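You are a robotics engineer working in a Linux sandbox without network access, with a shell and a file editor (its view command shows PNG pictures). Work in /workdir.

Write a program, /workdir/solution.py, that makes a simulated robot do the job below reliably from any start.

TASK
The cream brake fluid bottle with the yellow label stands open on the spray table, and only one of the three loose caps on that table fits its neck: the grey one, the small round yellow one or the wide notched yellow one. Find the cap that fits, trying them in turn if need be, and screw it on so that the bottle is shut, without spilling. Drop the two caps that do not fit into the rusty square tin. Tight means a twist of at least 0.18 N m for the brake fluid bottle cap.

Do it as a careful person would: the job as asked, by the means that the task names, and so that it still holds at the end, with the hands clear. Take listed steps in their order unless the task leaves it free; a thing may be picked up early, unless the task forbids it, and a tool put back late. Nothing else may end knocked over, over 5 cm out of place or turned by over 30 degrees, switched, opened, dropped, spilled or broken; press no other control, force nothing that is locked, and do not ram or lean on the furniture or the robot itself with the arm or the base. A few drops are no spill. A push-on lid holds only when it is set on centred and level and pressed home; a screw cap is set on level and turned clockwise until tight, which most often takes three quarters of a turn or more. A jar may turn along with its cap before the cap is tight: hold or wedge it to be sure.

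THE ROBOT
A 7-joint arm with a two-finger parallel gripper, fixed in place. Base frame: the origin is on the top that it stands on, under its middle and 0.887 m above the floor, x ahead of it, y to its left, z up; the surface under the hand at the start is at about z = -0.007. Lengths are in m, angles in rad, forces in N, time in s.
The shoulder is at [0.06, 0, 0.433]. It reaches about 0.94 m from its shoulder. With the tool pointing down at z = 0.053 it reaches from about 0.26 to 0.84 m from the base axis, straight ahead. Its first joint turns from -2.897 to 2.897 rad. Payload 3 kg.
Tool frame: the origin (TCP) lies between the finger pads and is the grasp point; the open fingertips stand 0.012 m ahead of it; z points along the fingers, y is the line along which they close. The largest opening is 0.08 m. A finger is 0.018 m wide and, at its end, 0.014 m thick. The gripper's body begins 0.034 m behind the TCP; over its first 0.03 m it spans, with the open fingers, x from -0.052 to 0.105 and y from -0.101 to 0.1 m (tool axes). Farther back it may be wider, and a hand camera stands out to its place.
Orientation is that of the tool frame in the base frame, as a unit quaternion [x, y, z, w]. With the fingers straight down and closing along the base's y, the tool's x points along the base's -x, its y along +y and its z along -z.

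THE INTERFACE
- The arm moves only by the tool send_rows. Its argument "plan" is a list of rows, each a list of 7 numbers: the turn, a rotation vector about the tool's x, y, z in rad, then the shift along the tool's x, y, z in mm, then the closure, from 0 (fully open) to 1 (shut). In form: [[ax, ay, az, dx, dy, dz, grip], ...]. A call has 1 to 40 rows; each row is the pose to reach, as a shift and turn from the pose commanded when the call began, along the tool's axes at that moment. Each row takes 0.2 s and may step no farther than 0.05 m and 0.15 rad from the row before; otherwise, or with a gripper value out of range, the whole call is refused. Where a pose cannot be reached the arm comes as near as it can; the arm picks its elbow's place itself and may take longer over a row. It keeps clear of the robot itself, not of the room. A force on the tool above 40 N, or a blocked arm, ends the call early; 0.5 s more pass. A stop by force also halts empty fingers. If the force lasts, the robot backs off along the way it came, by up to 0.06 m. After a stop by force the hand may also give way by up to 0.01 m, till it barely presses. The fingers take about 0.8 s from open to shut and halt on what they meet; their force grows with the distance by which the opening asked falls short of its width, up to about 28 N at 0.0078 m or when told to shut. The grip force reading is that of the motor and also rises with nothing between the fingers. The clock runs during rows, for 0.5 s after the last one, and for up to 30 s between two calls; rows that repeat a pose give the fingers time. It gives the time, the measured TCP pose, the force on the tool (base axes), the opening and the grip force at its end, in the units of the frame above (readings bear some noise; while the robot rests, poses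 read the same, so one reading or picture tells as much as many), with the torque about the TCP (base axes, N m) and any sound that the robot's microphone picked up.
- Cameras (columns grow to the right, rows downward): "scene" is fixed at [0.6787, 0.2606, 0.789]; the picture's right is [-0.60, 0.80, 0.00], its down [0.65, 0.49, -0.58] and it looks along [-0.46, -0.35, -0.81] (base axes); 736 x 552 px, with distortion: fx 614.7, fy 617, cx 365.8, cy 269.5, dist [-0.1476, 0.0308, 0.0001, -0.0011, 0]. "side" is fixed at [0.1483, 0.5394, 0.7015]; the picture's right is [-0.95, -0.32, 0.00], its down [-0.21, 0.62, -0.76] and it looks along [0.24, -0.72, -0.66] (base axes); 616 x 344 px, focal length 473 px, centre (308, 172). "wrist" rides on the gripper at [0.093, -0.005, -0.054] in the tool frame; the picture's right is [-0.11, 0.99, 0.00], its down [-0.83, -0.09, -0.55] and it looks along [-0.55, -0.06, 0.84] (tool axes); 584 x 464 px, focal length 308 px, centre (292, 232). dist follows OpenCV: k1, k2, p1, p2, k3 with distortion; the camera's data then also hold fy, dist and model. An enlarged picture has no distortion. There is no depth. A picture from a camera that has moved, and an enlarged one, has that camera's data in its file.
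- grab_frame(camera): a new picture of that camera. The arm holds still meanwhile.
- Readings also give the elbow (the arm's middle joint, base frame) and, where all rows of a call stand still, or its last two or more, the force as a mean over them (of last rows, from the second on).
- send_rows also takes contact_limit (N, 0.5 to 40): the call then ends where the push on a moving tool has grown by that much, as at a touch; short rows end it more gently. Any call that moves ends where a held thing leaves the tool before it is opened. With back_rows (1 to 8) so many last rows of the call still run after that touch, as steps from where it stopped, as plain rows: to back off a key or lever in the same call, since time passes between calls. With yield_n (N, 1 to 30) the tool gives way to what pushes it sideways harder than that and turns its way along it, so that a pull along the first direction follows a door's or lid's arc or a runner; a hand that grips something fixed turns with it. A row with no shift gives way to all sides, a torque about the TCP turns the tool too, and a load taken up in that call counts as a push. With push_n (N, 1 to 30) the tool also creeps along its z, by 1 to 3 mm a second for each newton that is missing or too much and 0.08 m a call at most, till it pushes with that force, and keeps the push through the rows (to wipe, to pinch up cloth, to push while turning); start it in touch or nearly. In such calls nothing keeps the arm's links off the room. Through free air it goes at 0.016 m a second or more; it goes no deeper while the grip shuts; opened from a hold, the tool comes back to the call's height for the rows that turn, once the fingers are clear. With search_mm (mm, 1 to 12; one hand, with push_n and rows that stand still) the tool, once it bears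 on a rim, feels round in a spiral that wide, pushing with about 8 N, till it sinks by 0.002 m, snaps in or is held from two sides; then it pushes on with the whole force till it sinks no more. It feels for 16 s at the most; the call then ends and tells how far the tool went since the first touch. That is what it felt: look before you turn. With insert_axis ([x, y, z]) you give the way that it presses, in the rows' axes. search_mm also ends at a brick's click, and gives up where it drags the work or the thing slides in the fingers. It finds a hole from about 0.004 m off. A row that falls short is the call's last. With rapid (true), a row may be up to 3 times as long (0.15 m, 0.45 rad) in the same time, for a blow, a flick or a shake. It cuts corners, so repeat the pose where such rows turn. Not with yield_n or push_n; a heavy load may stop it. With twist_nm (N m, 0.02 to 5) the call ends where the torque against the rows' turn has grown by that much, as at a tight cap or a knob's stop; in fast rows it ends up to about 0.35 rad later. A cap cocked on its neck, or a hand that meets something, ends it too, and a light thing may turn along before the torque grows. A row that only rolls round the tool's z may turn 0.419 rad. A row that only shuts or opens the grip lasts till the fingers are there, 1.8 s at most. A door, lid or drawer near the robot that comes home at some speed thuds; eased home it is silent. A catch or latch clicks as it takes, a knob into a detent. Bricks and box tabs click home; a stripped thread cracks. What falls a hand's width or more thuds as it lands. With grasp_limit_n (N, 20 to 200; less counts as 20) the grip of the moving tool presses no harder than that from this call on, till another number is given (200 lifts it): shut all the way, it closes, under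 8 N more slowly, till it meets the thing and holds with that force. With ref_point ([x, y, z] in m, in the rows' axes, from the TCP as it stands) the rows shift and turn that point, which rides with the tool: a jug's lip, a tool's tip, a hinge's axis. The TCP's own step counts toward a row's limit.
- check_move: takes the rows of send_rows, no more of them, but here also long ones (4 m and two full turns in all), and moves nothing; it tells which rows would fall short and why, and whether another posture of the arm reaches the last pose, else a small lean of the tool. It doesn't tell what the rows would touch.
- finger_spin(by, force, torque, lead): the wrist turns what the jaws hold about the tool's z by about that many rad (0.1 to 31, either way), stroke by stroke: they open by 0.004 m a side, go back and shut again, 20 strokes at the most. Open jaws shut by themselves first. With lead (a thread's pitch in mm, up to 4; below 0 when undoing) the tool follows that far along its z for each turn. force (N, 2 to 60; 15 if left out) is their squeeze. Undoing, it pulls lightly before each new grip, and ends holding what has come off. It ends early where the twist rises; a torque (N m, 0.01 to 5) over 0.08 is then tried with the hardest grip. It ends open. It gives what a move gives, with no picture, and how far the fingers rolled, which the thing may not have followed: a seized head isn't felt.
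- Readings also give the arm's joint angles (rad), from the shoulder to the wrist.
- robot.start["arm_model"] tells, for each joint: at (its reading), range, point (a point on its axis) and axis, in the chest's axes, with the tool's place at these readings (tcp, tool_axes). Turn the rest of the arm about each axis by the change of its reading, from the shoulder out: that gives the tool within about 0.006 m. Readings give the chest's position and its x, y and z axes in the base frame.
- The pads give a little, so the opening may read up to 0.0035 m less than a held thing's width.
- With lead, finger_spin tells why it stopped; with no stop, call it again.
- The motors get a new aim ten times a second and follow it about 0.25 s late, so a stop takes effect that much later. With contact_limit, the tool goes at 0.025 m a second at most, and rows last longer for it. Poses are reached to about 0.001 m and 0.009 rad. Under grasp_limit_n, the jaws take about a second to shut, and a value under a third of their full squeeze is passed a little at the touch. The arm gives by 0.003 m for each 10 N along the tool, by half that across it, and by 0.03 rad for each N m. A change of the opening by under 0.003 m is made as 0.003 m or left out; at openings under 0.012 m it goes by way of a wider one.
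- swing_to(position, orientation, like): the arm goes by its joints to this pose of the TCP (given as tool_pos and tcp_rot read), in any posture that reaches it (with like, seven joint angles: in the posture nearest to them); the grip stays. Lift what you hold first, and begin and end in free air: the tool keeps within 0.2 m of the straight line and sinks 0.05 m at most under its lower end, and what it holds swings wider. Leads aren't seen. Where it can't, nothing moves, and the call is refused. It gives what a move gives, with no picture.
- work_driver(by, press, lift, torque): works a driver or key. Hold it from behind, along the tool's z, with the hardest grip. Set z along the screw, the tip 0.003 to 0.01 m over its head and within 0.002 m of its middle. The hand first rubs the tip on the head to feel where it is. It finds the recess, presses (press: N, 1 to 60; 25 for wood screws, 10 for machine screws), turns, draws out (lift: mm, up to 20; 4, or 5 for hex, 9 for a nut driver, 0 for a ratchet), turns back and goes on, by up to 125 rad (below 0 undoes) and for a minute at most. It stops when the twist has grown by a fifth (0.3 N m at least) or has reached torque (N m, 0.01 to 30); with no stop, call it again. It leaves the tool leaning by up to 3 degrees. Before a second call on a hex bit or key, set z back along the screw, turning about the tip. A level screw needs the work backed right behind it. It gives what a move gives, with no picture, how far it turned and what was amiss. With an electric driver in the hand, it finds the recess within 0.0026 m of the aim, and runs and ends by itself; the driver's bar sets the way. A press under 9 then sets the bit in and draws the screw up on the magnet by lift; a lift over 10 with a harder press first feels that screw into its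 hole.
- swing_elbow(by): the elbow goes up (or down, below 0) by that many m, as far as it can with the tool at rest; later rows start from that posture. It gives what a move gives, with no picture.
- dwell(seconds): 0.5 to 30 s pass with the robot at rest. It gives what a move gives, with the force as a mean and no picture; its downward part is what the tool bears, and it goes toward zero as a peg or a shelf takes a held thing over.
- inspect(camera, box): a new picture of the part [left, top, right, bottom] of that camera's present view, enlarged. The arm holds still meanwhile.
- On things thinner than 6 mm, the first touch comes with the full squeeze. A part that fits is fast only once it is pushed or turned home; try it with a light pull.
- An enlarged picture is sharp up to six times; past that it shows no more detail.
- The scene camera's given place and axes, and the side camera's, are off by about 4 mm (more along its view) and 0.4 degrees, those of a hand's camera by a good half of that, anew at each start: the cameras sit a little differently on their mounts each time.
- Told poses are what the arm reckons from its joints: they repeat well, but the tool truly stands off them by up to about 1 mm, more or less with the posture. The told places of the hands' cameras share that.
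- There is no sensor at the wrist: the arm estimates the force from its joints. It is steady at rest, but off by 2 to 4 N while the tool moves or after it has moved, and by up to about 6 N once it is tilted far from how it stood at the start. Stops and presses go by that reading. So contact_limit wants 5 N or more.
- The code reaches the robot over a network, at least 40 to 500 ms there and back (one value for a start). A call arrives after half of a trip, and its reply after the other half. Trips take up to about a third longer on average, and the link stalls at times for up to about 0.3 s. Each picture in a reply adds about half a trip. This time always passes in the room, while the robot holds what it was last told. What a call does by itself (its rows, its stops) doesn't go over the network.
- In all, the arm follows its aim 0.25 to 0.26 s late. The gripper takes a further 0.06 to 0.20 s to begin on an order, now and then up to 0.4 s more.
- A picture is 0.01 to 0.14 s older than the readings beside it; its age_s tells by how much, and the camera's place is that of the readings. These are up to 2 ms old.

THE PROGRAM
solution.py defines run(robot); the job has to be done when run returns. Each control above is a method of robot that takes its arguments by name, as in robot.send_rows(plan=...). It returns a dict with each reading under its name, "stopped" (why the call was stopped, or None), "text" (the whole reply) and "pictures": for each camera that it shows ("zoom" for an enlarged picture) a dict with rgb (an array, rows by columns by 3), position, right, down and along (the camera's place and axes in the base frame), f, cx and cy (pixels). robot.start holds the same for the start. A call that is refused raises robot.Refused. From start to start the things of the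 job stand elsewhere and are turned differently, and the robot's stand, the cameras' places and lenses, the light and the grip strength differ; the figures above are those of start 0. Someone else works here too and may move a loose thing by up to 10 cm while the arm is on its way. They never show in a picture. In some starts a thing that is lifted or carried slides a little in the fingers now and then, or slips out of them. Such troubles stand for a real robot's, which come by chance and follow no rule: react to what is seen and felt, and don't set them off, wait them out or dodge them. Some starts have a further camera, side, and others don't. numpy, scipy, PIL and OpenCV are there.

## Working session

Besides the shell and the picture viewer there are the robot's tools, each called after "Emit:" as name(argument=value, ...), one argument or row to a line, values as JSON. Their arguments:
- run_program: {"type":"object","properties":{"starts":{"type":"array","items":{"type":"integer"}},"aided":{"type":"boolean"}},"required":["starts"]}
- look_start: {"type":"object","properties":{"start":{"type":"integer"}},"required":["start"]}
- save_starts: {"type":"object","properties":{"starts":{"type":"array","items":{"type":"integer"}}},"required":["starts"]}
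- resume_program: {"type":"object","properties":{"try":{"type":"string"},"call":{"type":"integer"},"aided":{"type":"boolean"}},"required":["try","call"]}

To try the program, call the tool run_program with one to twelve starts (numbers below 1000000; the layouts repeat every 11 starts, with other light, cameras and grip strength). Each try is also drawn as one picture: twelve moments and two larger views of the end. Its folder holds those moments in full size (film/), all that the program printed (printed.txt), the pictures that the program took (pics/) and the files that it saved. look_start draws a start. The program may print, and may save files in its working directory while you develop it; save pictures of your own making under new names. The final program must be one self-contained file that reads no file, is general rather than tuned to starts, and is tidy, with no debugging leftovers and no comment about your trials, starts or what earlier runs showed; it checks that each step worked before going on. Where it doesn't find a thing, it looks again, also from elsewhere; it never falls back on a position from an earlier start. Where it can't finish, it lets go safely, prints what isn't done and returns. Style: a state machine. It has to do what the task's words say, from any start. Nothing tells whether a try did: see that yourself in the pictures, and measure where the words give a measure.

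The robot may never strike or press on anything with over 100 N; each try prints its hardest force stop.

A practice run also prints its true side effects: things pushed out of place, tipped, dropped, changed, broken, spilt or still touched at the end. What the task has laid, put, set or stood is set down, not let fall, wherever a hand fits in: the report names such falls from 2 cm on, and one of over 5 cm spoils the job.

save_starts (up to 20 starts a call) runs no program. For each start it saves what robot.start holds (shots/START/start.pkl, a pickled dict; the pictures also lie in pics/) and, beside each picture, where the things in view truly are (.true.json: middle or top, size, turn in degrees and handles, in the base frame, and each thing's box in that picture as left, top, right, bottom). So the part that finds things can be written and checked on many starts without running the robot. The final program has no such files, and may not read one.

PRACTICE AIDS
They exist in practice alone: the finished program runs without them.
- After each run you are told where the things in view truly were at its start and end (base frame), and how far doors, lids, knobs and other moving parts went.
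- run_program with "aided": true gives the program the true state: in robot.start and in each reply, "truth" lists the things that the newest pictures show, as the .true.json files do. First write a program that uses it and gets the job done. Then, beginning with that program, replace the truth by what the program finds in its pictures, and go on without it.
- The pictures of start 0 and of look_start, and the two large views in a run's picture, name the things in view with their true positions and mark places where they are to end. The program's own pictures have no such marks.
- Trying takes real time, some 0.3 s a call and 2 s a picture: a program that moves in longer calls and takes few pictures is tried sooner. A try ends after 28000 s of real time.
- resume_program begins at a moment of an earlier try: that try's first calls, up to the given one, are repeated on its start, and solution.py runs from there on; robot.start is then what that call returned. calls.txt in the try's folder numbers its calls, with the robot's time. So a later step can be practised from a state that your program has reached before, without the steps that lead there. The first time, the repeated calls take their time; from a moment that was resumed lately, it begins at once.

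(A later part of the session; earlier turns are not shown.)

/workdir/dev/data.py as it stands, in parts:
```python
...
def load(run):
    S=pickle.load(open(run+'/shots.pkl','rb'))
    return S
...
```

Emit:
run_program(
  starts=[200,201,202,203,204,205,206,207,208,209,210,211],
)

```text
start 200: the program ran to its end; ended at 452 s after 277 calls; force stops 0; side effects: none; picture: runs/046_start200/film.png
truly, at the start (base frame, m): brake fluid bottle middle [0.19, -0.23, 0.072], turned 47.0 degrees; reservoir cap middle [0.022, -0.218, 0.007], turned -91.0 degrees; rusty brush tin middle [0.439, -0.324, 0.062], turned -35.0 degrees; oil filler cap middle [0.369, -0.043, 0.01], turned -11.0 degrees; sanding block middle [0.397, -0.541, 0.015], turned 173.0 degrees; waxing sponge middle [0.159, -0.489, 0.017]
truly, at the end (base frame, m): brake fluid bottle middle [0.19, -0.229, 0.072], turned 29.0 degrees; reservoir cap middle [0.455, -0.3, 0.023], turned -1.0 degrees; rusty brush tin middle [0.439, -0.324, 0.062], turned -35.0 degrees; oil filler cap middle [0.441, -0.321, 0.012], turned -16.0 degrees; brake fluid bottle cap middle [0.19, -0.229, 0.142], turned -120.0 degrees; primer foam pad middle [-0.041, -0.482, 0.017]; waxing sponge middle [0.159, -0.489, 0.017]
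truly, parts that move: spray table right drawer slides from 0 (shut) to 336 (open) mm: 0 at the start, 0 to 0 on the way, 0 at the end
The small yellow cap is on the bottle, tightened to about 0.22 N m.
Not confirmed: the notched yellow cap slipped by the tin and is not in sight; it has probably fallen in.

start 201: the program ran to its end; ended at 359 s after 258 calls; force stops 1, the hardest at 40 N; side effects: none; picture: runs/046_start201/film.png
truly, at the start (base frame, m): brake fluid bottle middle [0.343, 0.085, 0.07], turned 113.0 degrees; reservoir cap middle [0.186, -0.022, 0.005], turned -45.0 degrees; rusty brush tin middle [0.18, 0.338, 0.06], turned -144.0 degrees; oil filler cap middle [0.323, 0.195, 0.008], turned -99.0 degrees; waxing sponge middle [0.5, 0.149, 0.015]; primer foam pad middle [0.483, -0.05, 0.015]; brake fluid bottle cap middle [0.273, -0.014, 0.005], turned -64.0 degrees
truly, at the end (base frame, m): brake fluid bottle middle [0.342, 0.085, 0.07], turned 93.0 degrees; reservoir cap middle [0.193, 0.388, 0.026], turned -57.0 degrees; rusty brush tin middle [0.18, 0.338, 0.06], turned -144.0 degrees; oil filler cap middle [0.18, 0.335, 0.01], turned -56.0 degrees
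The small yellow cap is on the bottle, tightened to about 0.22 N m.

start 202: the program ran to its end; ended at 443 s after 276 calls; force stops 0; side effects: none; picture: runs/046_start202/film.png
truly, at the start (base frame, m): brake fluid bottle middle [0.375, 0.271, 0.067], turned 128.0 degrees; reservoir cap middle [0.156, 0.187, 0.001], turned -45.0 degrees; rusty brush tin middle [0.212, 0.526, 0.057], turned -140.0 degrees; oil filler cap middle [0.229, 0.321, 0.004], turned 116.0 degrees; waxing sponge middle [0.489, 0.202, 0.012]; brake fluid bottle cap middle [0.302, 0.158, 0.001], turned 56.0 degrees
truly, at the end (base frame, m): brake fluid bottle middle [0.372, 0.268, 0.067], turned 117.0 degrees; rusty brush tin middle [0.212, 0.526, 0.057], turned -140.0 degrees; oil filler cap middle [0.24, 0.507, 0.006], turned 83.0 degrees; brake fluid bottle cap middle [0.372, 0.268, 0.137], turned -145.0 degrees; waxing sponge middle [0.489, 0.202, 0.012]; primer foam pad middle [0.485, 0.002, 0.012]
truly, parts that move: spray table right drawer slides from 0 (shut) to 336 (open) mm: 0 at the start, 0 to 0 on the way, 0 at the end; infrared lamp timer turns from 0 (shut) to 270 (open) degrees: -0 at the start, -0 to -0 on the way, -0 at the end
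The small yellow cap is on the bottle, tightened to about 0.22 N m.

start 203: the program ran to its end; ended at 382 s after 255 calls; force stops 0; side effects: none; picture: runs/046_start203/film.png
truly, at the start (base frame, m): brake fluid bottle middle [0.485, -0.046, 0.064], turned 164.0 degrees; reservoir cap middle [0.334, -0.009, -0.002], turned 19.0 degrees; rusty brush tin middle [0.352, 0.131, 0.054], turned -31.0 degrees; oil filler cap middle [0.485, 0.251, 0.001], turned -169.0 degrees; waxing sponge middle [0.499, -0.145, 0.009]; brake fluid bottle cap middle [0.38, -0.063, -0.002], turned -23.0 degrees; sanding block middle [0.704, 0.052, 0.006], turned -83.0 degrees
truly, at the end (base frame, m): brake fluid bottle middle [0.482, -0.045, 0.064], turned 153.0 degrees; reservoir cap middle [0.344, 0.081, 0.019], turned -46.0 degrees; rusty brush tin middle [0.352, 0.131, 0.054], turned -31.0 degrees; oil filler cap middle [0.361, 0.136, 0.003], turned -176.0 degrees
The small yellow cap is on the bottle, tightened to about 0.21 N m.

start 204: the program ran to its end; ended at 391 s after 273 calls; force stops 0; side effects: none; picture: runs/046_start204/film.png
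truly, at the start (base frame, m): brake fluid bottle middle [0.34, -0.146, 0.066], turned 61.0 degrees; reservoir cap middle [0.208, -0.197, 0.0], turned -12.0 degrees; rusty brush tin middle [0.539, 0.003, 0.056], turned 124.0 degrees; oil filler cap middle [0.359, 0.069, 0.003], turned 67.0 degrees; brake fluid bottle cap middle [0.324, -0.253, 0.0], turned -18.0 degrees; waxing sponge middle [0.487, -0.201, 0.011]; primer foam pad middle [0.34, -0.337, 0.011]
truly, at the end (base frame, m): brake fluid bottle middle [0.337, -0.143, 0.066], turned 49.0 degrees; reservoir cap middle [0.546, -0.007, 0.023], turned 44.0 degrees; rusty brush tin middle [0.539, 0.003, 0.056], turned 124.0 degrees
truly, parts that move: spray table right drawer slides from 0 (shut) to 336 (open) mm: 0 at the start, 0 to 0 on the way, 0 at the end
The small yellow cap is on the bottle, tightened to about 0.21 N m.

start 205: the program ran to its end; ended at 387 s after 252 calls; force stops 0; side effects: none; picture: runs/046_start205/film.png
truly, at the start (base frame, m): brake fluid bottle middle [0.448, -0.285, 0.068], turned -83.0 degrees; reservoir cap middle [0.277, -0.153, 0.002], turned -41.0 degrees; rusty brush tin middle [0.49, -0.016, 0.058], turned 104.0 degrees; oil filler cap middle [0.294, 0.035, 0.005], turned 7.0 degrees; brake fluid bottle cap middle [0.301, -0.254, 0.002], turned -43.0 degrees; waxing sponge middle [0.245, -0.406, 0.013]
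truly, at the end (base frame, m): brake fluid bottle middle [0.448, -0.283, 0.068], turned -104.0 degrees; reservoir cap middle [0.489, -0.015, 0.024], turned -19.0 degrees; rusty brush tin middle [0.49, -0.016, 0.058], turned 104.0 degrees; oil filler cap middle [0.499, -0.022, 0.007], turned -15.0 degrees
truly, parts that move: spray table right drawer slides from 0 (shut) to 336 (open) mm: 0 at the start, 0 to 0 on the way, 0 at the end
The small yellow cap is on the bottle, tightened to about 0.22 N m.

start 206: the program ran to its end; ended at 491 s after 374 calls; force stops 8, the hardest at 51 N; side effects: none; picture: runs/046_start206/film.png
truly, at the start (base frame, m): brake fluid bottle middle [0.093, 0.317, 0.066], turned 137.0 degrees; reservoir cap middle [0.16, 0.038, 0.001], turned 10.0 degrees; rusty brush tin middle [0.263, 0.346, 0.056], turned 99.0 degrees; oil filler cap middle [0.156, 0.49, 0.004], turned 64.0 degrees; sanding block middle [0.396, 0.342, 0.009], turned -80.0 degrees; waxing sponge middle [0.437, 0.197, 0.011]
truly, at the end (base frame, m): brake fluid bottle middle [0.091, 0.316, 0.066], turned 2.0 degrees; reservoir cap middle [0.265, 0.352, 0.023], turned 70.0 degrees; rusty brush tin middle [0.263, 0.346, 0.056], turned 99.0 degrees; brake fluid bottle cap middle [0.091, 0.316, 0.136], turned 59.0 degrees
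The small yellow cap is on the bottle, tightened to about 0.21 N m.

start 207: the program ran to its end; ended at 348 s after 247 calls; force stops 0; side effects: none; picture: runs/046_start207/film.png
truly, at the start (base frame, m): brake fluid bottle middle [0.551, 0.059, 0.071], turned 148.0 degrees; reservoir cap middle [0.272, -0.065, 0.006], turned -89.0 degrees; rusty brush tin middle [0.391, 0.161, 0.061], turned 64.0 degrees; oil filler cap middle [0.268, 0.051, 0.009], turned -61.0 degrees; waxing sponge middle [0.503, -0.159, 0.016]
truly, at the end (base frame, m): brake fluid bottle middle [0.549, 0.059, 0.071], turned 139.0 degrees; reservoir cap middle [0.39, 0.154, 0.028], turned -60.0 degrees; rusty brush tin middle [0.391, 0.161, 0.061], turned 64.0 degrees; oil filler cap middle [0.388, 0.157, 0.011], turned -177.0 degrees
The small yellow cap is on the bottle, tightened to about 0.22 N m.

start 208: the program ran to its end; ended at 391 s after 270 calls; force stops 0; side effects: none; picture: runs/046_start208/film.png
truly, at the start (base frame, m): brake fluid bottle middle [0.485, 0.016, 0.068], turned 45.0 degrees; reservoir cap middle [0.243, -0.121, 0.002], turned -82.0 degrees; rusty brush tin middle [0.428, 0.182, 0.058], turned -38.0 degrees; oil filler cap middle [0.36, 0.063, 0.005], turned 13.0 degrees; waxing sponge middle [0.488, -0.217, 0.013]; primer foam pad middle [0.338, -0.351, 0.013]; brake fluid bottle cap middle [0.242, -0.203, 0.002], turned -20.0 degrees
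truly, at the end (base frame, m): brake fluid bottle middle [0.483, 0.018, 0.068], turned 32.0 degrees; reservoir cap middle [0.523, 0.199, 0.024], turned -14.0 degrees; rusty brush tin middle [0.522, 0.191, 0.058], turned -39.0 degrees; oil filler cap middle [0.522, 0.192, 0.007], turned 22.0 degrees
truly, parts that move: spray table right drawer slides from 0 (shut) to 336 (open) mm: 0 at the start, 0 to 0 on the way, 0 at the end
The small yellow cap is on the bottle, tightened to about 0.22 N m.

start 209: the program ran to its end; ended at 452 s after 295 calls; force stops 2, the hardest at 44 N; side effects: none; picture: runs/046_start209/film.png
truly, at the start (base frame, m): brake fluid bottle middle [0.391, -0.054, 0.066], turned 56.0 degrees; reservoir cap middle [0.279, -0.032, 0.0], turned 11.0 degrees; rusty brush tin middle [0.492, 0.033, 0.056], turned 50.0 degrees; oil filler cap middle [0.421, 0.113, 0.003], turned 17.0 degrees; waxing sponge middle [0.446, -0.206, 0.011]; primer foam pad middle [0.302, -0.345, 0.011]; brake fluid bottle cap middle [0.261, -0.124, 0.0], turned 10.0 degrees
truly, at the end (base frame, m): brake fluid bottle middle [0.389, -0.054, 0.066], turned 21.0 degrees; rusty brush tin middle [0.492, 0.033, 0.056], turned 50.0 degrees; oil filler cap middle [0.528, 0.057, 0.02], turned -22.0 degrees; curing oven door middle [-0.31, -0.46, 0.173], turned to 0.0 degrees (shut 0.0, open 105.0)
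truly, parts that move: curing oven door turns from 0 (shut) to 105 (open) degrees: 0 at the start, 0 to 0 on the way, 0 at the end
The small yellow cap is on the bottle, tightened to about 0.21 N m.

start 210: the program ran to its end; ended at 386 s after 286 calls; force stops 0; side effects: none; picture: runs/046_start210/film.png
truly, at the start (base frame, m): brake fluid bottle middle [0.42, 0.241, 0.07], turned -95.0 degrees; reservoir cap middle [0.332, 0.285, 0.005], turned 123.0 degrees; rusty brush tin middle [0.027, 0.31, 0.06], turned -42.0 degrees; oil filler cap middle [0.25, 0.209, 0.008], turned 154.0 degrees; brake fluid bottle cap middle [0.424, 0.382, 0.005], turned 94.0 degrees; primer foam pad middle [0.382, 0.471, 0.015]
truly, at the end (base frame, m): brake fluid bottle middle [0.418, 0.242, 0.07], turned -173.0 degrees; reservoir cap middle [0.031, 0.292, 0.022], turned 168.0 degrees; rusty brush tin middle [0.027, 0.31, 0.06], turned -42.0 degrees; brake fluid bottle cap middle [0.418, 0.242, 0.14], turned 150.0 degrees
truly, parts that move: spray table right drawer slides from 0 (shut) to 336 (open) mm: 0 at the start, 0 to 0 on the way, 0 at the end
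The small yellow cap is on the bottle, tightened to about 0.21 N m.

start 211: the program ran to its end; ended at 351 s after 262 calls; force stops 0; side effects: none; picture: runs/046_start211/film.png
truly, at the start (base frame, m): brake fluid bottle middle [0.19, -0.23, 0.072], turned 47.0 degrees; reservoir cap middle [0.022, -0.218, 0.007], turned -91.0 degrees; rusty brush tin middle [0.439, -0.324, 0.062], turned -35.0 degrees; oil filler cap middle [0.369, -0.043, 0.01], turned -11.0 degrees
truly, at the end (base frame, m): brake fluid bottle middle [0.19, -0.23, 0.072], turned 25.0 degrees; reservoir cap middle [0.447, -0.323, 0.029], turned 4.0 degrees; rusty brush tin middle [0.439, -0.324, 0.062], turned -35.0 degrees; brake fluid bottle cap middle [0.19, -0.23, 0.142], turned 4.0 degrees
truly, parts that move: infrared lamp timer turns from 0 (shut) to 270 (open) degrees: -0 at the start, -0 to -0 on the way, -0 at the end
The small yellow cap is on the bottle, tightened to about 0.22 N m.
```

```bash
cd /workdir && ls runs/046_start201 runs/046_start201/film | head -50; ls runs/046_start201/pics | tail -20; python -c "
from PIL import Image
print(Image.open('runs/046_start201/film.png').size)"
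```

```text
runs/046_start201:
calls.txt
film
film.png
pics
printed.txt
solution.py

runs/046_start201/film:
00_0s.png
01_20s.png
02_48s.png
03_76s.png
04_96s.png
05_120s.png
06_150s.png
07_186s.png
08_231s.png
09_279s.png
10_316s.png
11_359s.png
270_scene.json
270_scene.png
271_side.json
271_side.png
272_wrist.json
272_wrist.png
279_scene.json
279_scene.png
280_side.json
280_side.png
283_wrist.json
283_wrist.png
285_wrist.json
285_wrist.png
288_wrist.json
288_wrist.png
289_scene.json
289_scene.png
290_side.json
290_side.png
(1280, 1000)
```

View /workdir/runs/046_start206/film.png

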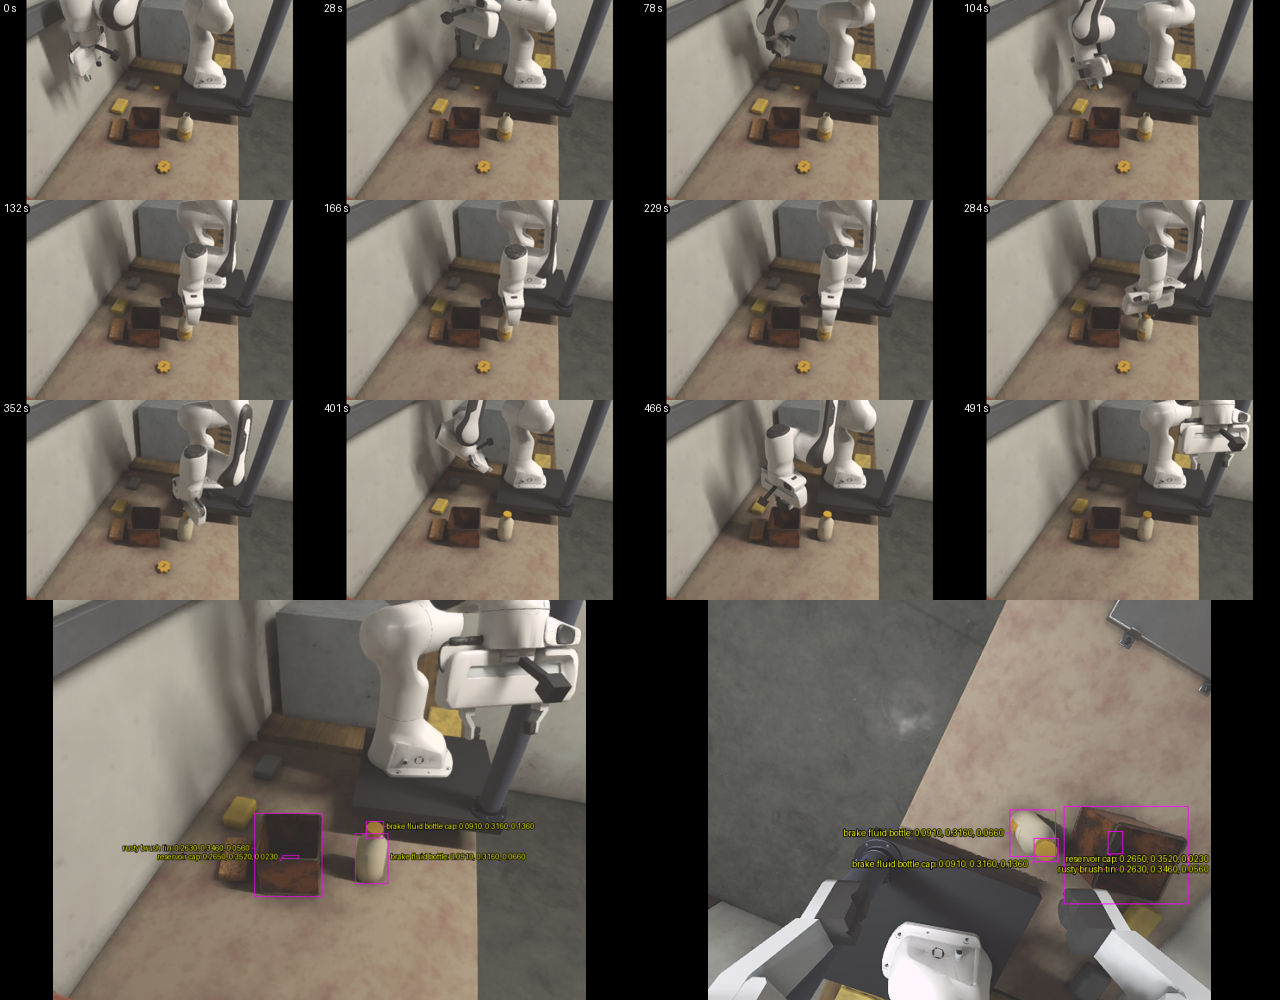

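```bash
cd /workdir && python - <<'E'
from PIL import Image, ImageDraw
for name, ss in (("a",(200,201,202,203)),("b",(204,205,207,208)),("c",(209,210,211))):
    out = Image.new("RGB",(1280,400*len(ss)))
    for i,s in enumerate(ss):
        im = Image.open(f"runs/046_start{s}/film.png").crop((0,600,1280,1000))
        ImageDraw.Draw(im).text((4,4),str(s),fill=(255,255,255))
        out.paste(im,(0,400*i))
    out.save(f"/tmp/end_{name}.png")
E
```

```text
(no output)
```

View /tmp/end_a.png

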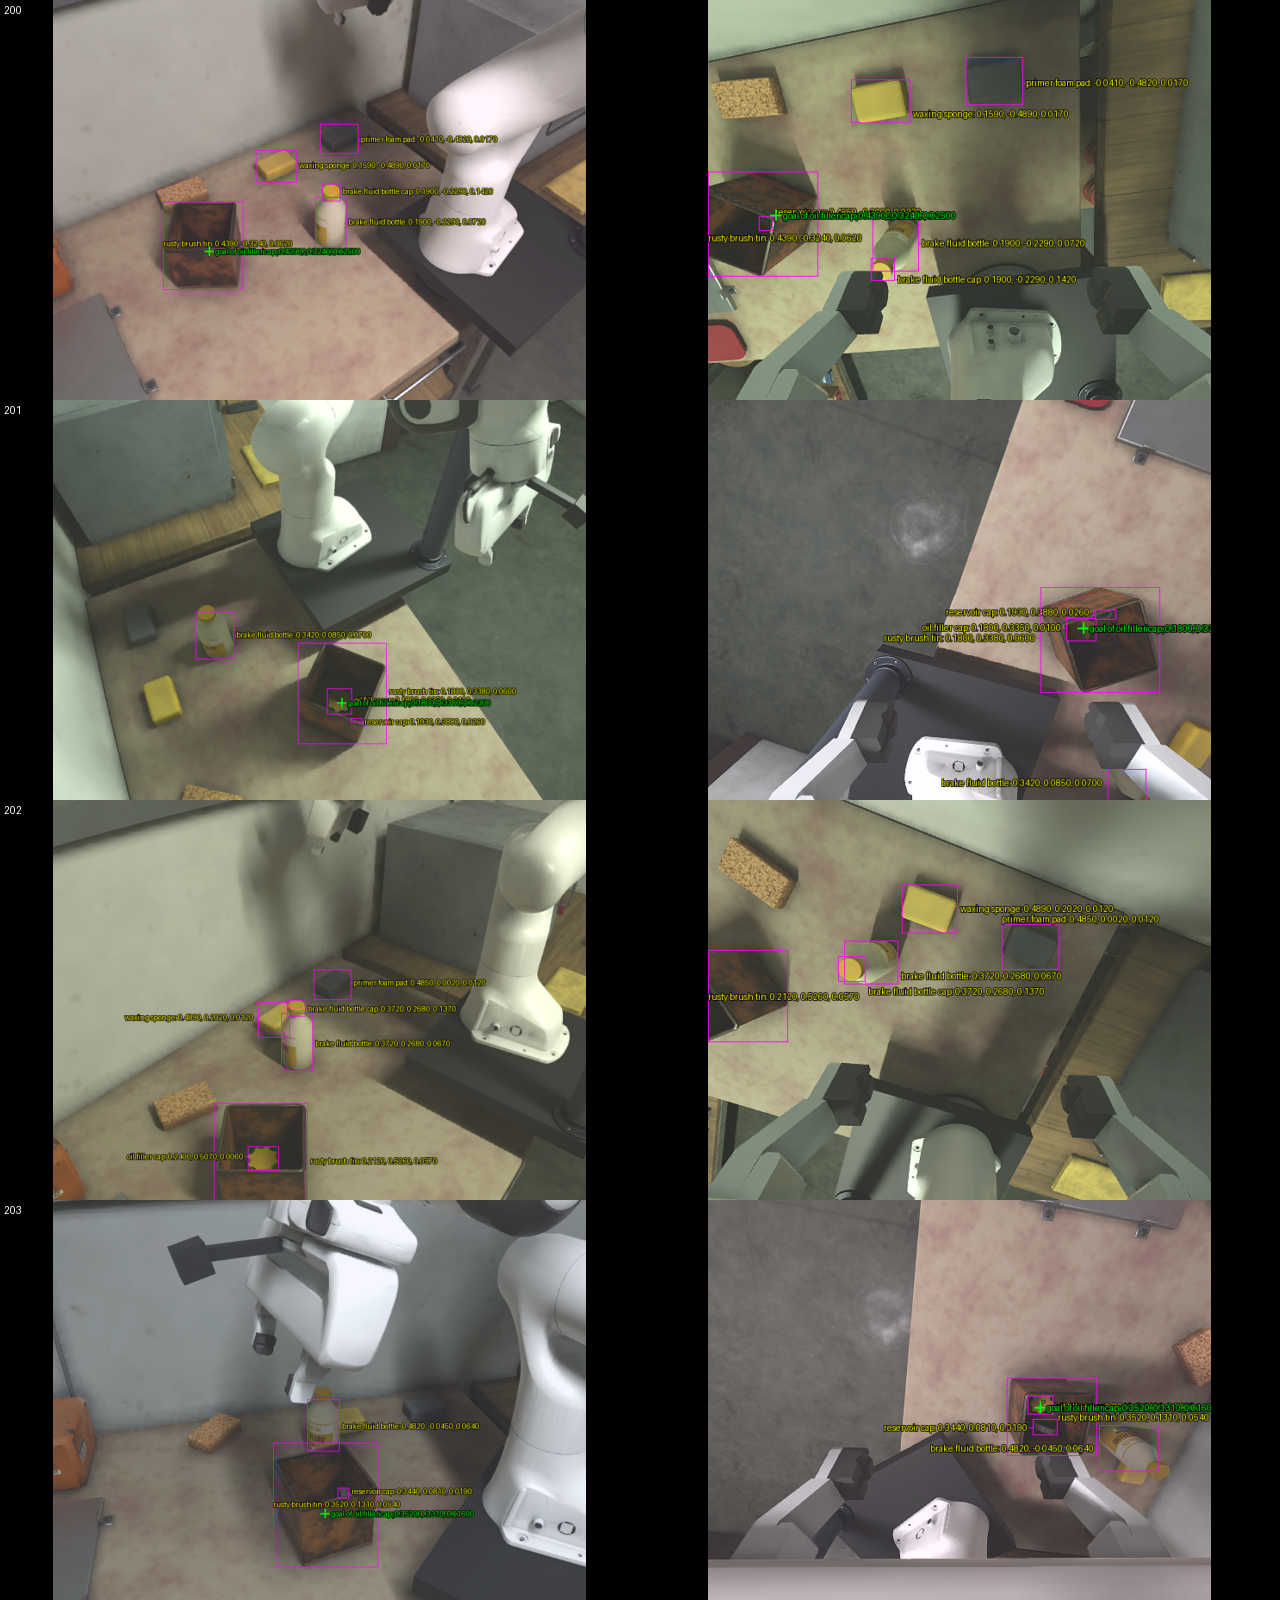

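View /tmp/end_b.png

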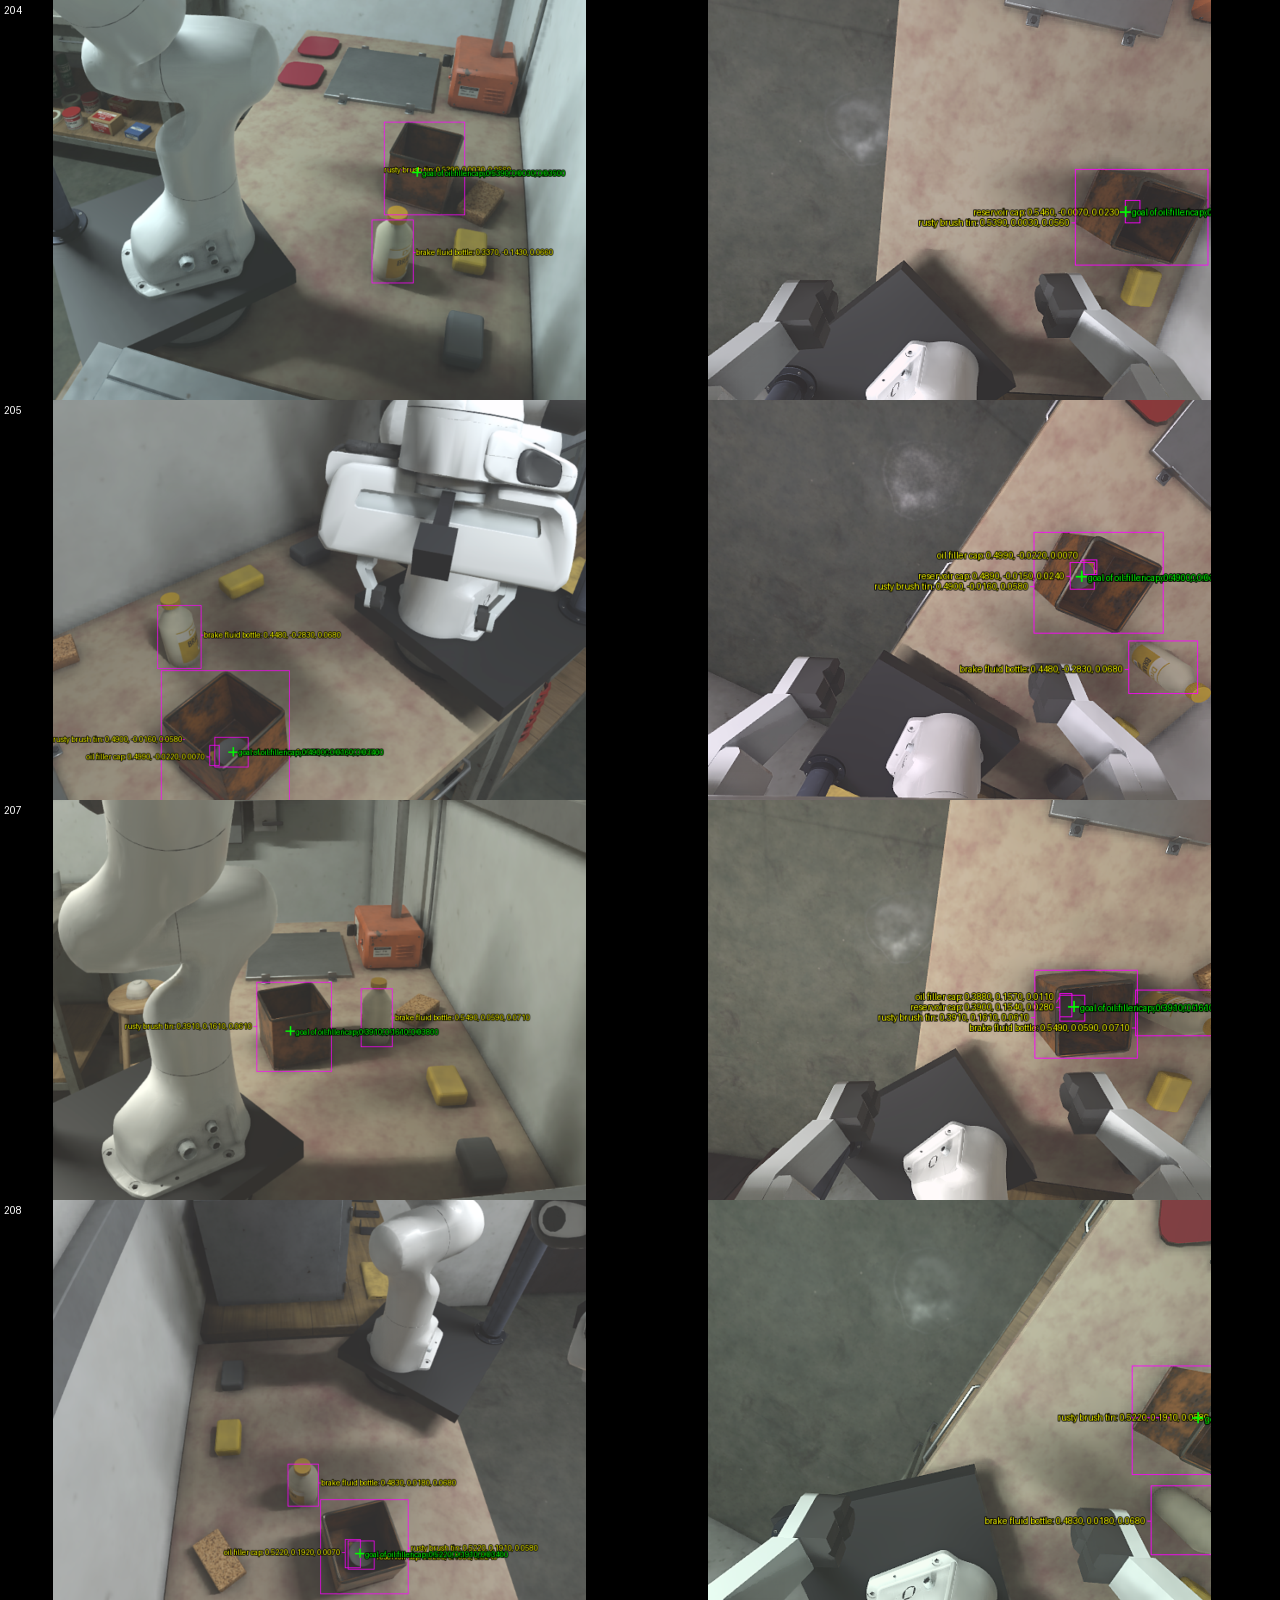

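View /tmp/end_c.png

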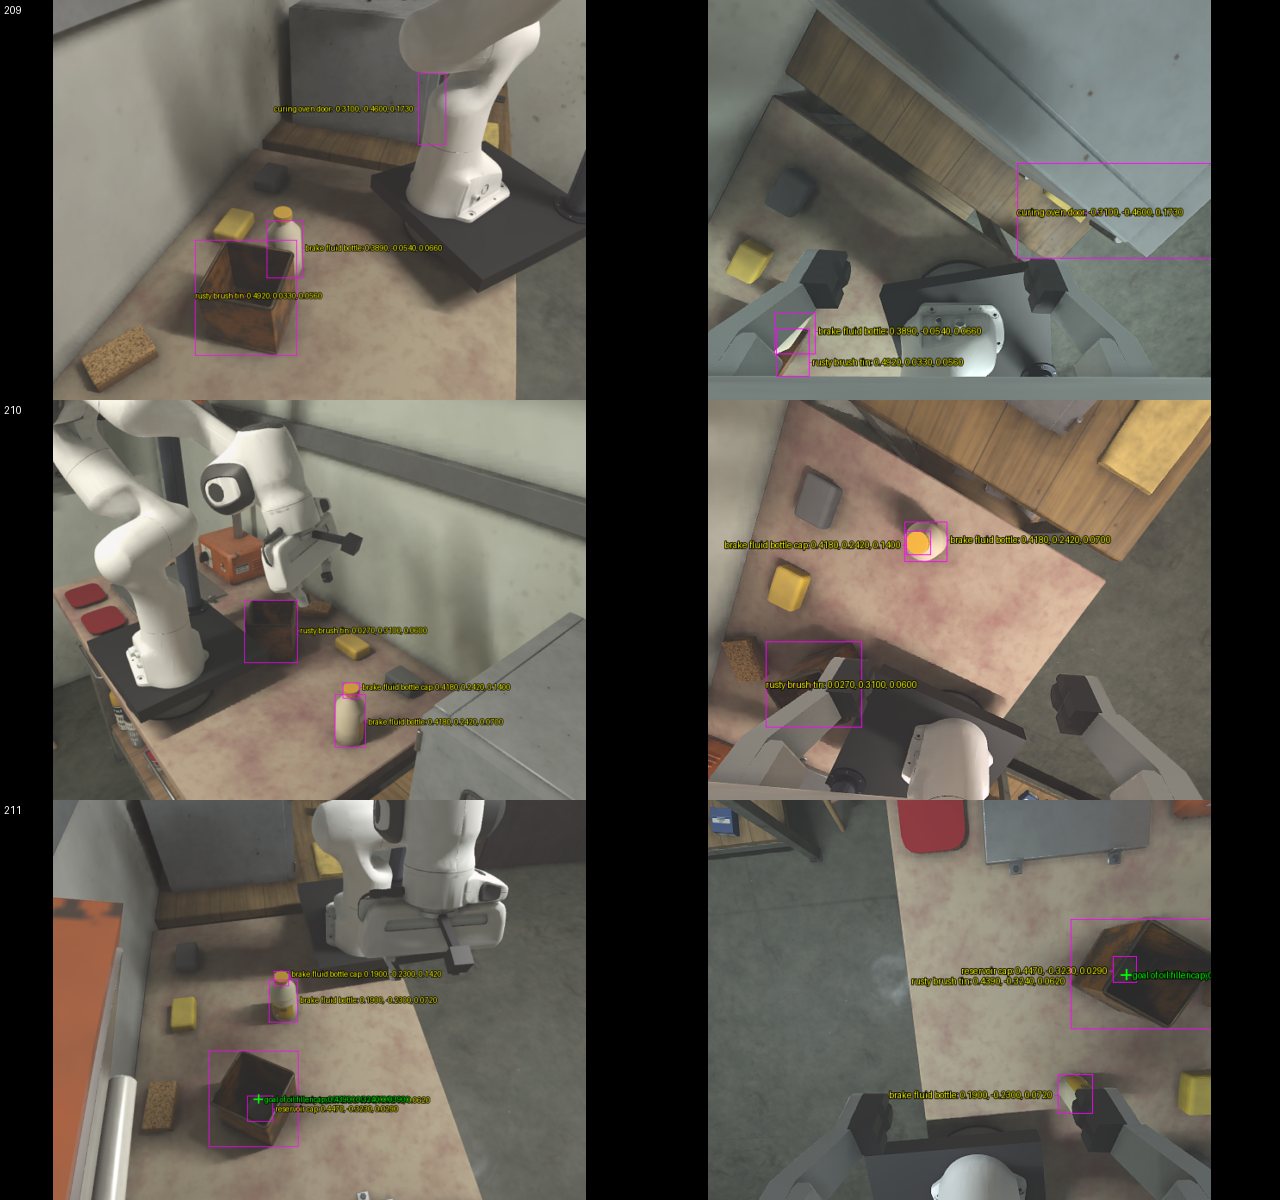

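```bash
cd /workdir && sed -n 1,6p runs/046_start202/calls.txt | cut -c1-330; echo; for s in 200 201 202 203 204 205 206 207 208 209 210 211; do echo "== $s"; grep -n -i "left the\|thud\|leaves\|slip\|above 40\|force on\|crack" runs/046_start$s/calls.txt | cut -c1-260; done
```

```text
1 1.8 s send_rows
2 6.0 s swing_to
3 9.5 s swing_to
4 9.8 s grab_frame
5 12.8 s swing_to
6 13.0 s grab_frame

== 200
== 201
== 202
== 203
== 204
== 205
== 206
== 207
== 208
== 209
== 210
== 211
```

```bash
cd /workdir && tail -75 runs/046_start202/calls.txt | cut -c1-200
```

```text
202 323.2 s swing_to
203 323.5 s grab_frame
204 328.0 s swing_to
205 328.3 s grab_frame
206 333.2 s swing_to
207 333.5 s grab_frame
208 333.9 s grab_frame
209 334.3 s grab_frame
210 351.0 s swing_to
211 355.0 s swing_to
212 357.4 s swing_to
213 357.7 s grab_frame
214 358.1 s grab_frame
215 358.5 s grab_frame
216 359.9 s send_rows
217 361.9 s send_rows
218 362.2 s grab_frame
219 362.6 s grab_frame
220 363.0 s grab_frame
221 363.5 s grab_frame
222 367.0 s send_rows
223 368.7 s send_rows
224 370.1 s send_rows
225 372.0 s send_rows
226 372.9 s send_rows
227 375.8 s swing_to
228 376.0 s grab_frame
229 376.4 s grab_frame
230 376.9 s grab_frame
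231 377.4 s grab_frame
232 379.5 s send_rows
233 382.7 s send_rows
234 383.7 s send_rows
235 384.8 s send_rows
236 386.0 s send_rows
237 387.8 s send_rows
238 389.8 s send_rows
239 392.4 s swing_to
240 392.7 s grab_frame
241 393.1 s grab_frame
242 393.5 s grab_frame
243 394.9 s send_rows
244 397.0 s send_rows
245 397.3 s grab_frame
246 397.7 s grab_frame
247 398.1 s grab_frame
248 398.7 s grab_frame
249 402.0 s send_rows
250 403.9 s send_rows
251 405.2 s send_rows
252 407.4 s send_rows
253 408.3 s send_rows
254 410.7 s swing_to
255 410.9 s grab_frame
256 411.3 s grab_frame
257 411.7 s grab_frame
258 412.3 s grab_frame
259 413.6 s send_rows
260 416.8 s send_rows
261 417.8 s send_rows
262 418.9 s send_rows
263 420.1 s send_rows
264 421.8 s send_rows
265 422.1 s grab_frame
266 422.5 s grab_frame
267 425.9 s send_rows
268 429.0 s swing_to
269 432.0 s swing_to
270 432.3 s grab_frame
271 436.9 s swing_to
272 437.1 s grab_frame
273 441.6 s swing_to
274 441.8 s grab_frame
275 442.2 s grab_frame
276 442.6 s grab_frame
```

```bash
cd /workdir && cat > dev/story.py <<'E'
import sys, glob, json, os
import numpy as np
for run in sys.argv[1:]:
    out=[]
    for f in sorted(glob.glob(run+"/pics/*.json"), key=lambda f:int(os.path.basename(f).split('_')[0])):
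        n,cam=os.path.basename(f)[:-5].split('_',1)
        if cam not in("wrist","zoom"): continue
        d=json.load(open(f)); z=d["position"][2]
        tag="L" if z>0.43 else ("z" if cam=="zoom" else ("h" if z<0.2 else "w"))
        out.append(f"{tag}{int(n)}")
    print(run.split('/')[-1]," ".join(out))
E
python dev/story.py runs/046_start2*
```

```text
046_start200 w0 L4 L6 L10 w17 w20 z22 z24 z27 z29 z32 z34 z36 w41 h46 h49 z51 z53 z56 w73 w76 z78 z79 z85 w213 w219 h224 h227 w234 w237 L249 L251 L255 L260 w266 h271 h274 w283 w286 L298 L300 L304 L309
046_start201 L0 L5 L10 L15 w24 w27 z29 z31 z33 z36 z39 z41 z43 w46 h51 h54 z56 z58 z60 w74 w77 z79 z80 z86 w217 w223 h228 h231 w238 w241 w253 h258 h261 w269 w272 L283 L285 L288
046_start202 L0 L5 L8 L12 L18 L23 w28 w31 z33 z35 z38 z40 z43 z45 z47 w50 h55 h58 z60 z62 z64 w77 w80 z82 z83 z89 w213 w216 h221 h224 L231 L233 L236 w243 h248 h251 w258 w261 w270 h275 h278 w285 w288 L300 L302 L304
046_start203 L0 L4 L6 L10 L17 L24 L31 w36 w39 z41 z43 z45 z48 z51 z53 z55 w58 h63 h66 z68 z70 z72 w85 w88 z90 z91 z97 w216 w220 h225 h228 w235 w238 w247 h252 h255 w262 w265 L276 L278 L281
046_start204 L0 L4 L6 L10 w15 w18 z20 z22 z24 z27 z29 z32 z34 w37 h42 h45 z47 z49 z51 w64 w67 z69 z70 z77 w205 w209 h214 h217 L225 L227 L231 w237 h242 h245 w252 w255 w265 h270 h273 w282 w285 L297 L299 L302
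046_start205 w0 L4 L6 L10 w16 w19 z21 z23 z26 z28 z31 z33 z35 w38 h43 h46 z48 z50 z53 w66 w69 z71 z72 z79 w212 w218 h223 h226 w233 w236 w245 h250 h253 w260 w263 L275 L277 L281
046_start206 w0 L5 L8 L11 L18 w23 w26 z28 z30 z32 z35 z37 z39 z42 w47 h52 h55 z57 z59 z61 w76 w79 z81 z82 z88 z91 z92 z98 w302 w305 h310 h313 w320 w323 w334 h339 h342 L357 L361 L364 w368 h373 h376 w383 w386 L398 L400 L403
046_start207 L0 L5 L8 L12 w18 w21 z23 z25 z28 z30 z33 z35 z37 w41 h46 h49 z51 z53 z55 w69 w72 z74 z75 z81 w208 w212 h217 h220 w227 w231 w242 h247 h250 w257 w260 L272 L274 L278
046_start208 L0 L4 L6 L10 w16 w19 z21 z23 z26 z28 z31 z33 z35 w39 h44 h47 z49 z51 z54 w67 w70 z72 z73 z80 w204 w207 h212 L222 L224 L228 w233 h238 h241 w248 w251 w263 h268 h271 w279 w282 L294 L296 L299
046_start209 L0 L4 L8 L13 L19 L24 L27 w31 w34 z36 z38 z40 z43 z45 z48 z50 w54 h59 h62 z64 z66 z68 w80 w83 z85 z86 z92 w230 w235 h240 h243 w252 w255 w266 h271 h274 w284 w287 L299 L301 L305 L312 L318 L324
046_start210 w0 L5 L9 L12 w18 w21 z23 z25 z27 z30 z32 z35 z37 w39 h44 h47 z49 z51 z53 w66 w69 z71 z72 z78 w251 w254 h259 h262 w269 w272 w281 h286 h289 w296 w299 L311 L313 L315
046_start211 L0 L4 L6 L9 w16 w19 z21 z23 z25 z28 z30 z32 z35 w40 h45 h48 z50 z52 z54 w70 w74 z76 z77 z83 w217 w222 h227 h230 w237 w240 w252 h257 h260 w269 w272 L284 L286 L290
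```

```bash
cd /workdir && python - <<'E'
from PIL import Image, ImageDraw
def sheet(rows,name):
    W,H=350,278
    out=Image.new("RGB",(W*max(len(r[1]) for r in rows),H*len(rows)))
    for i,(s,ns) in enumerate(rows):
        for j,n in enumerate(ns):
            ss = s if isinstance(s,int) else s[j]
            im=Image.open(f"runs/046_start{ss}/pics/{n:03d}_wrist.png").convert("RGB").resize((W,H))
            ImageDraw.Draw(im).text((4,4),f"{ss}:{n}",fill=(0,255,255))
            out.paste(im,(W*j,H*i))
    out.save(name)
sheet([(200,[227,234,237,286]),(202,[224,231,251,261]),(204,[217,225,245,255]),(206,[342,357,376,386]),(208,[207,212,222,241])],"/tmp/s1.png")
sheet([((202,202,204,204),[261,288,255,285]),((206,206,209,209),[323,386,255,287]),((210,210,211,211),[272,299,240,272])],"/tmp/s2.png")
E
```

```text
(no output)
```

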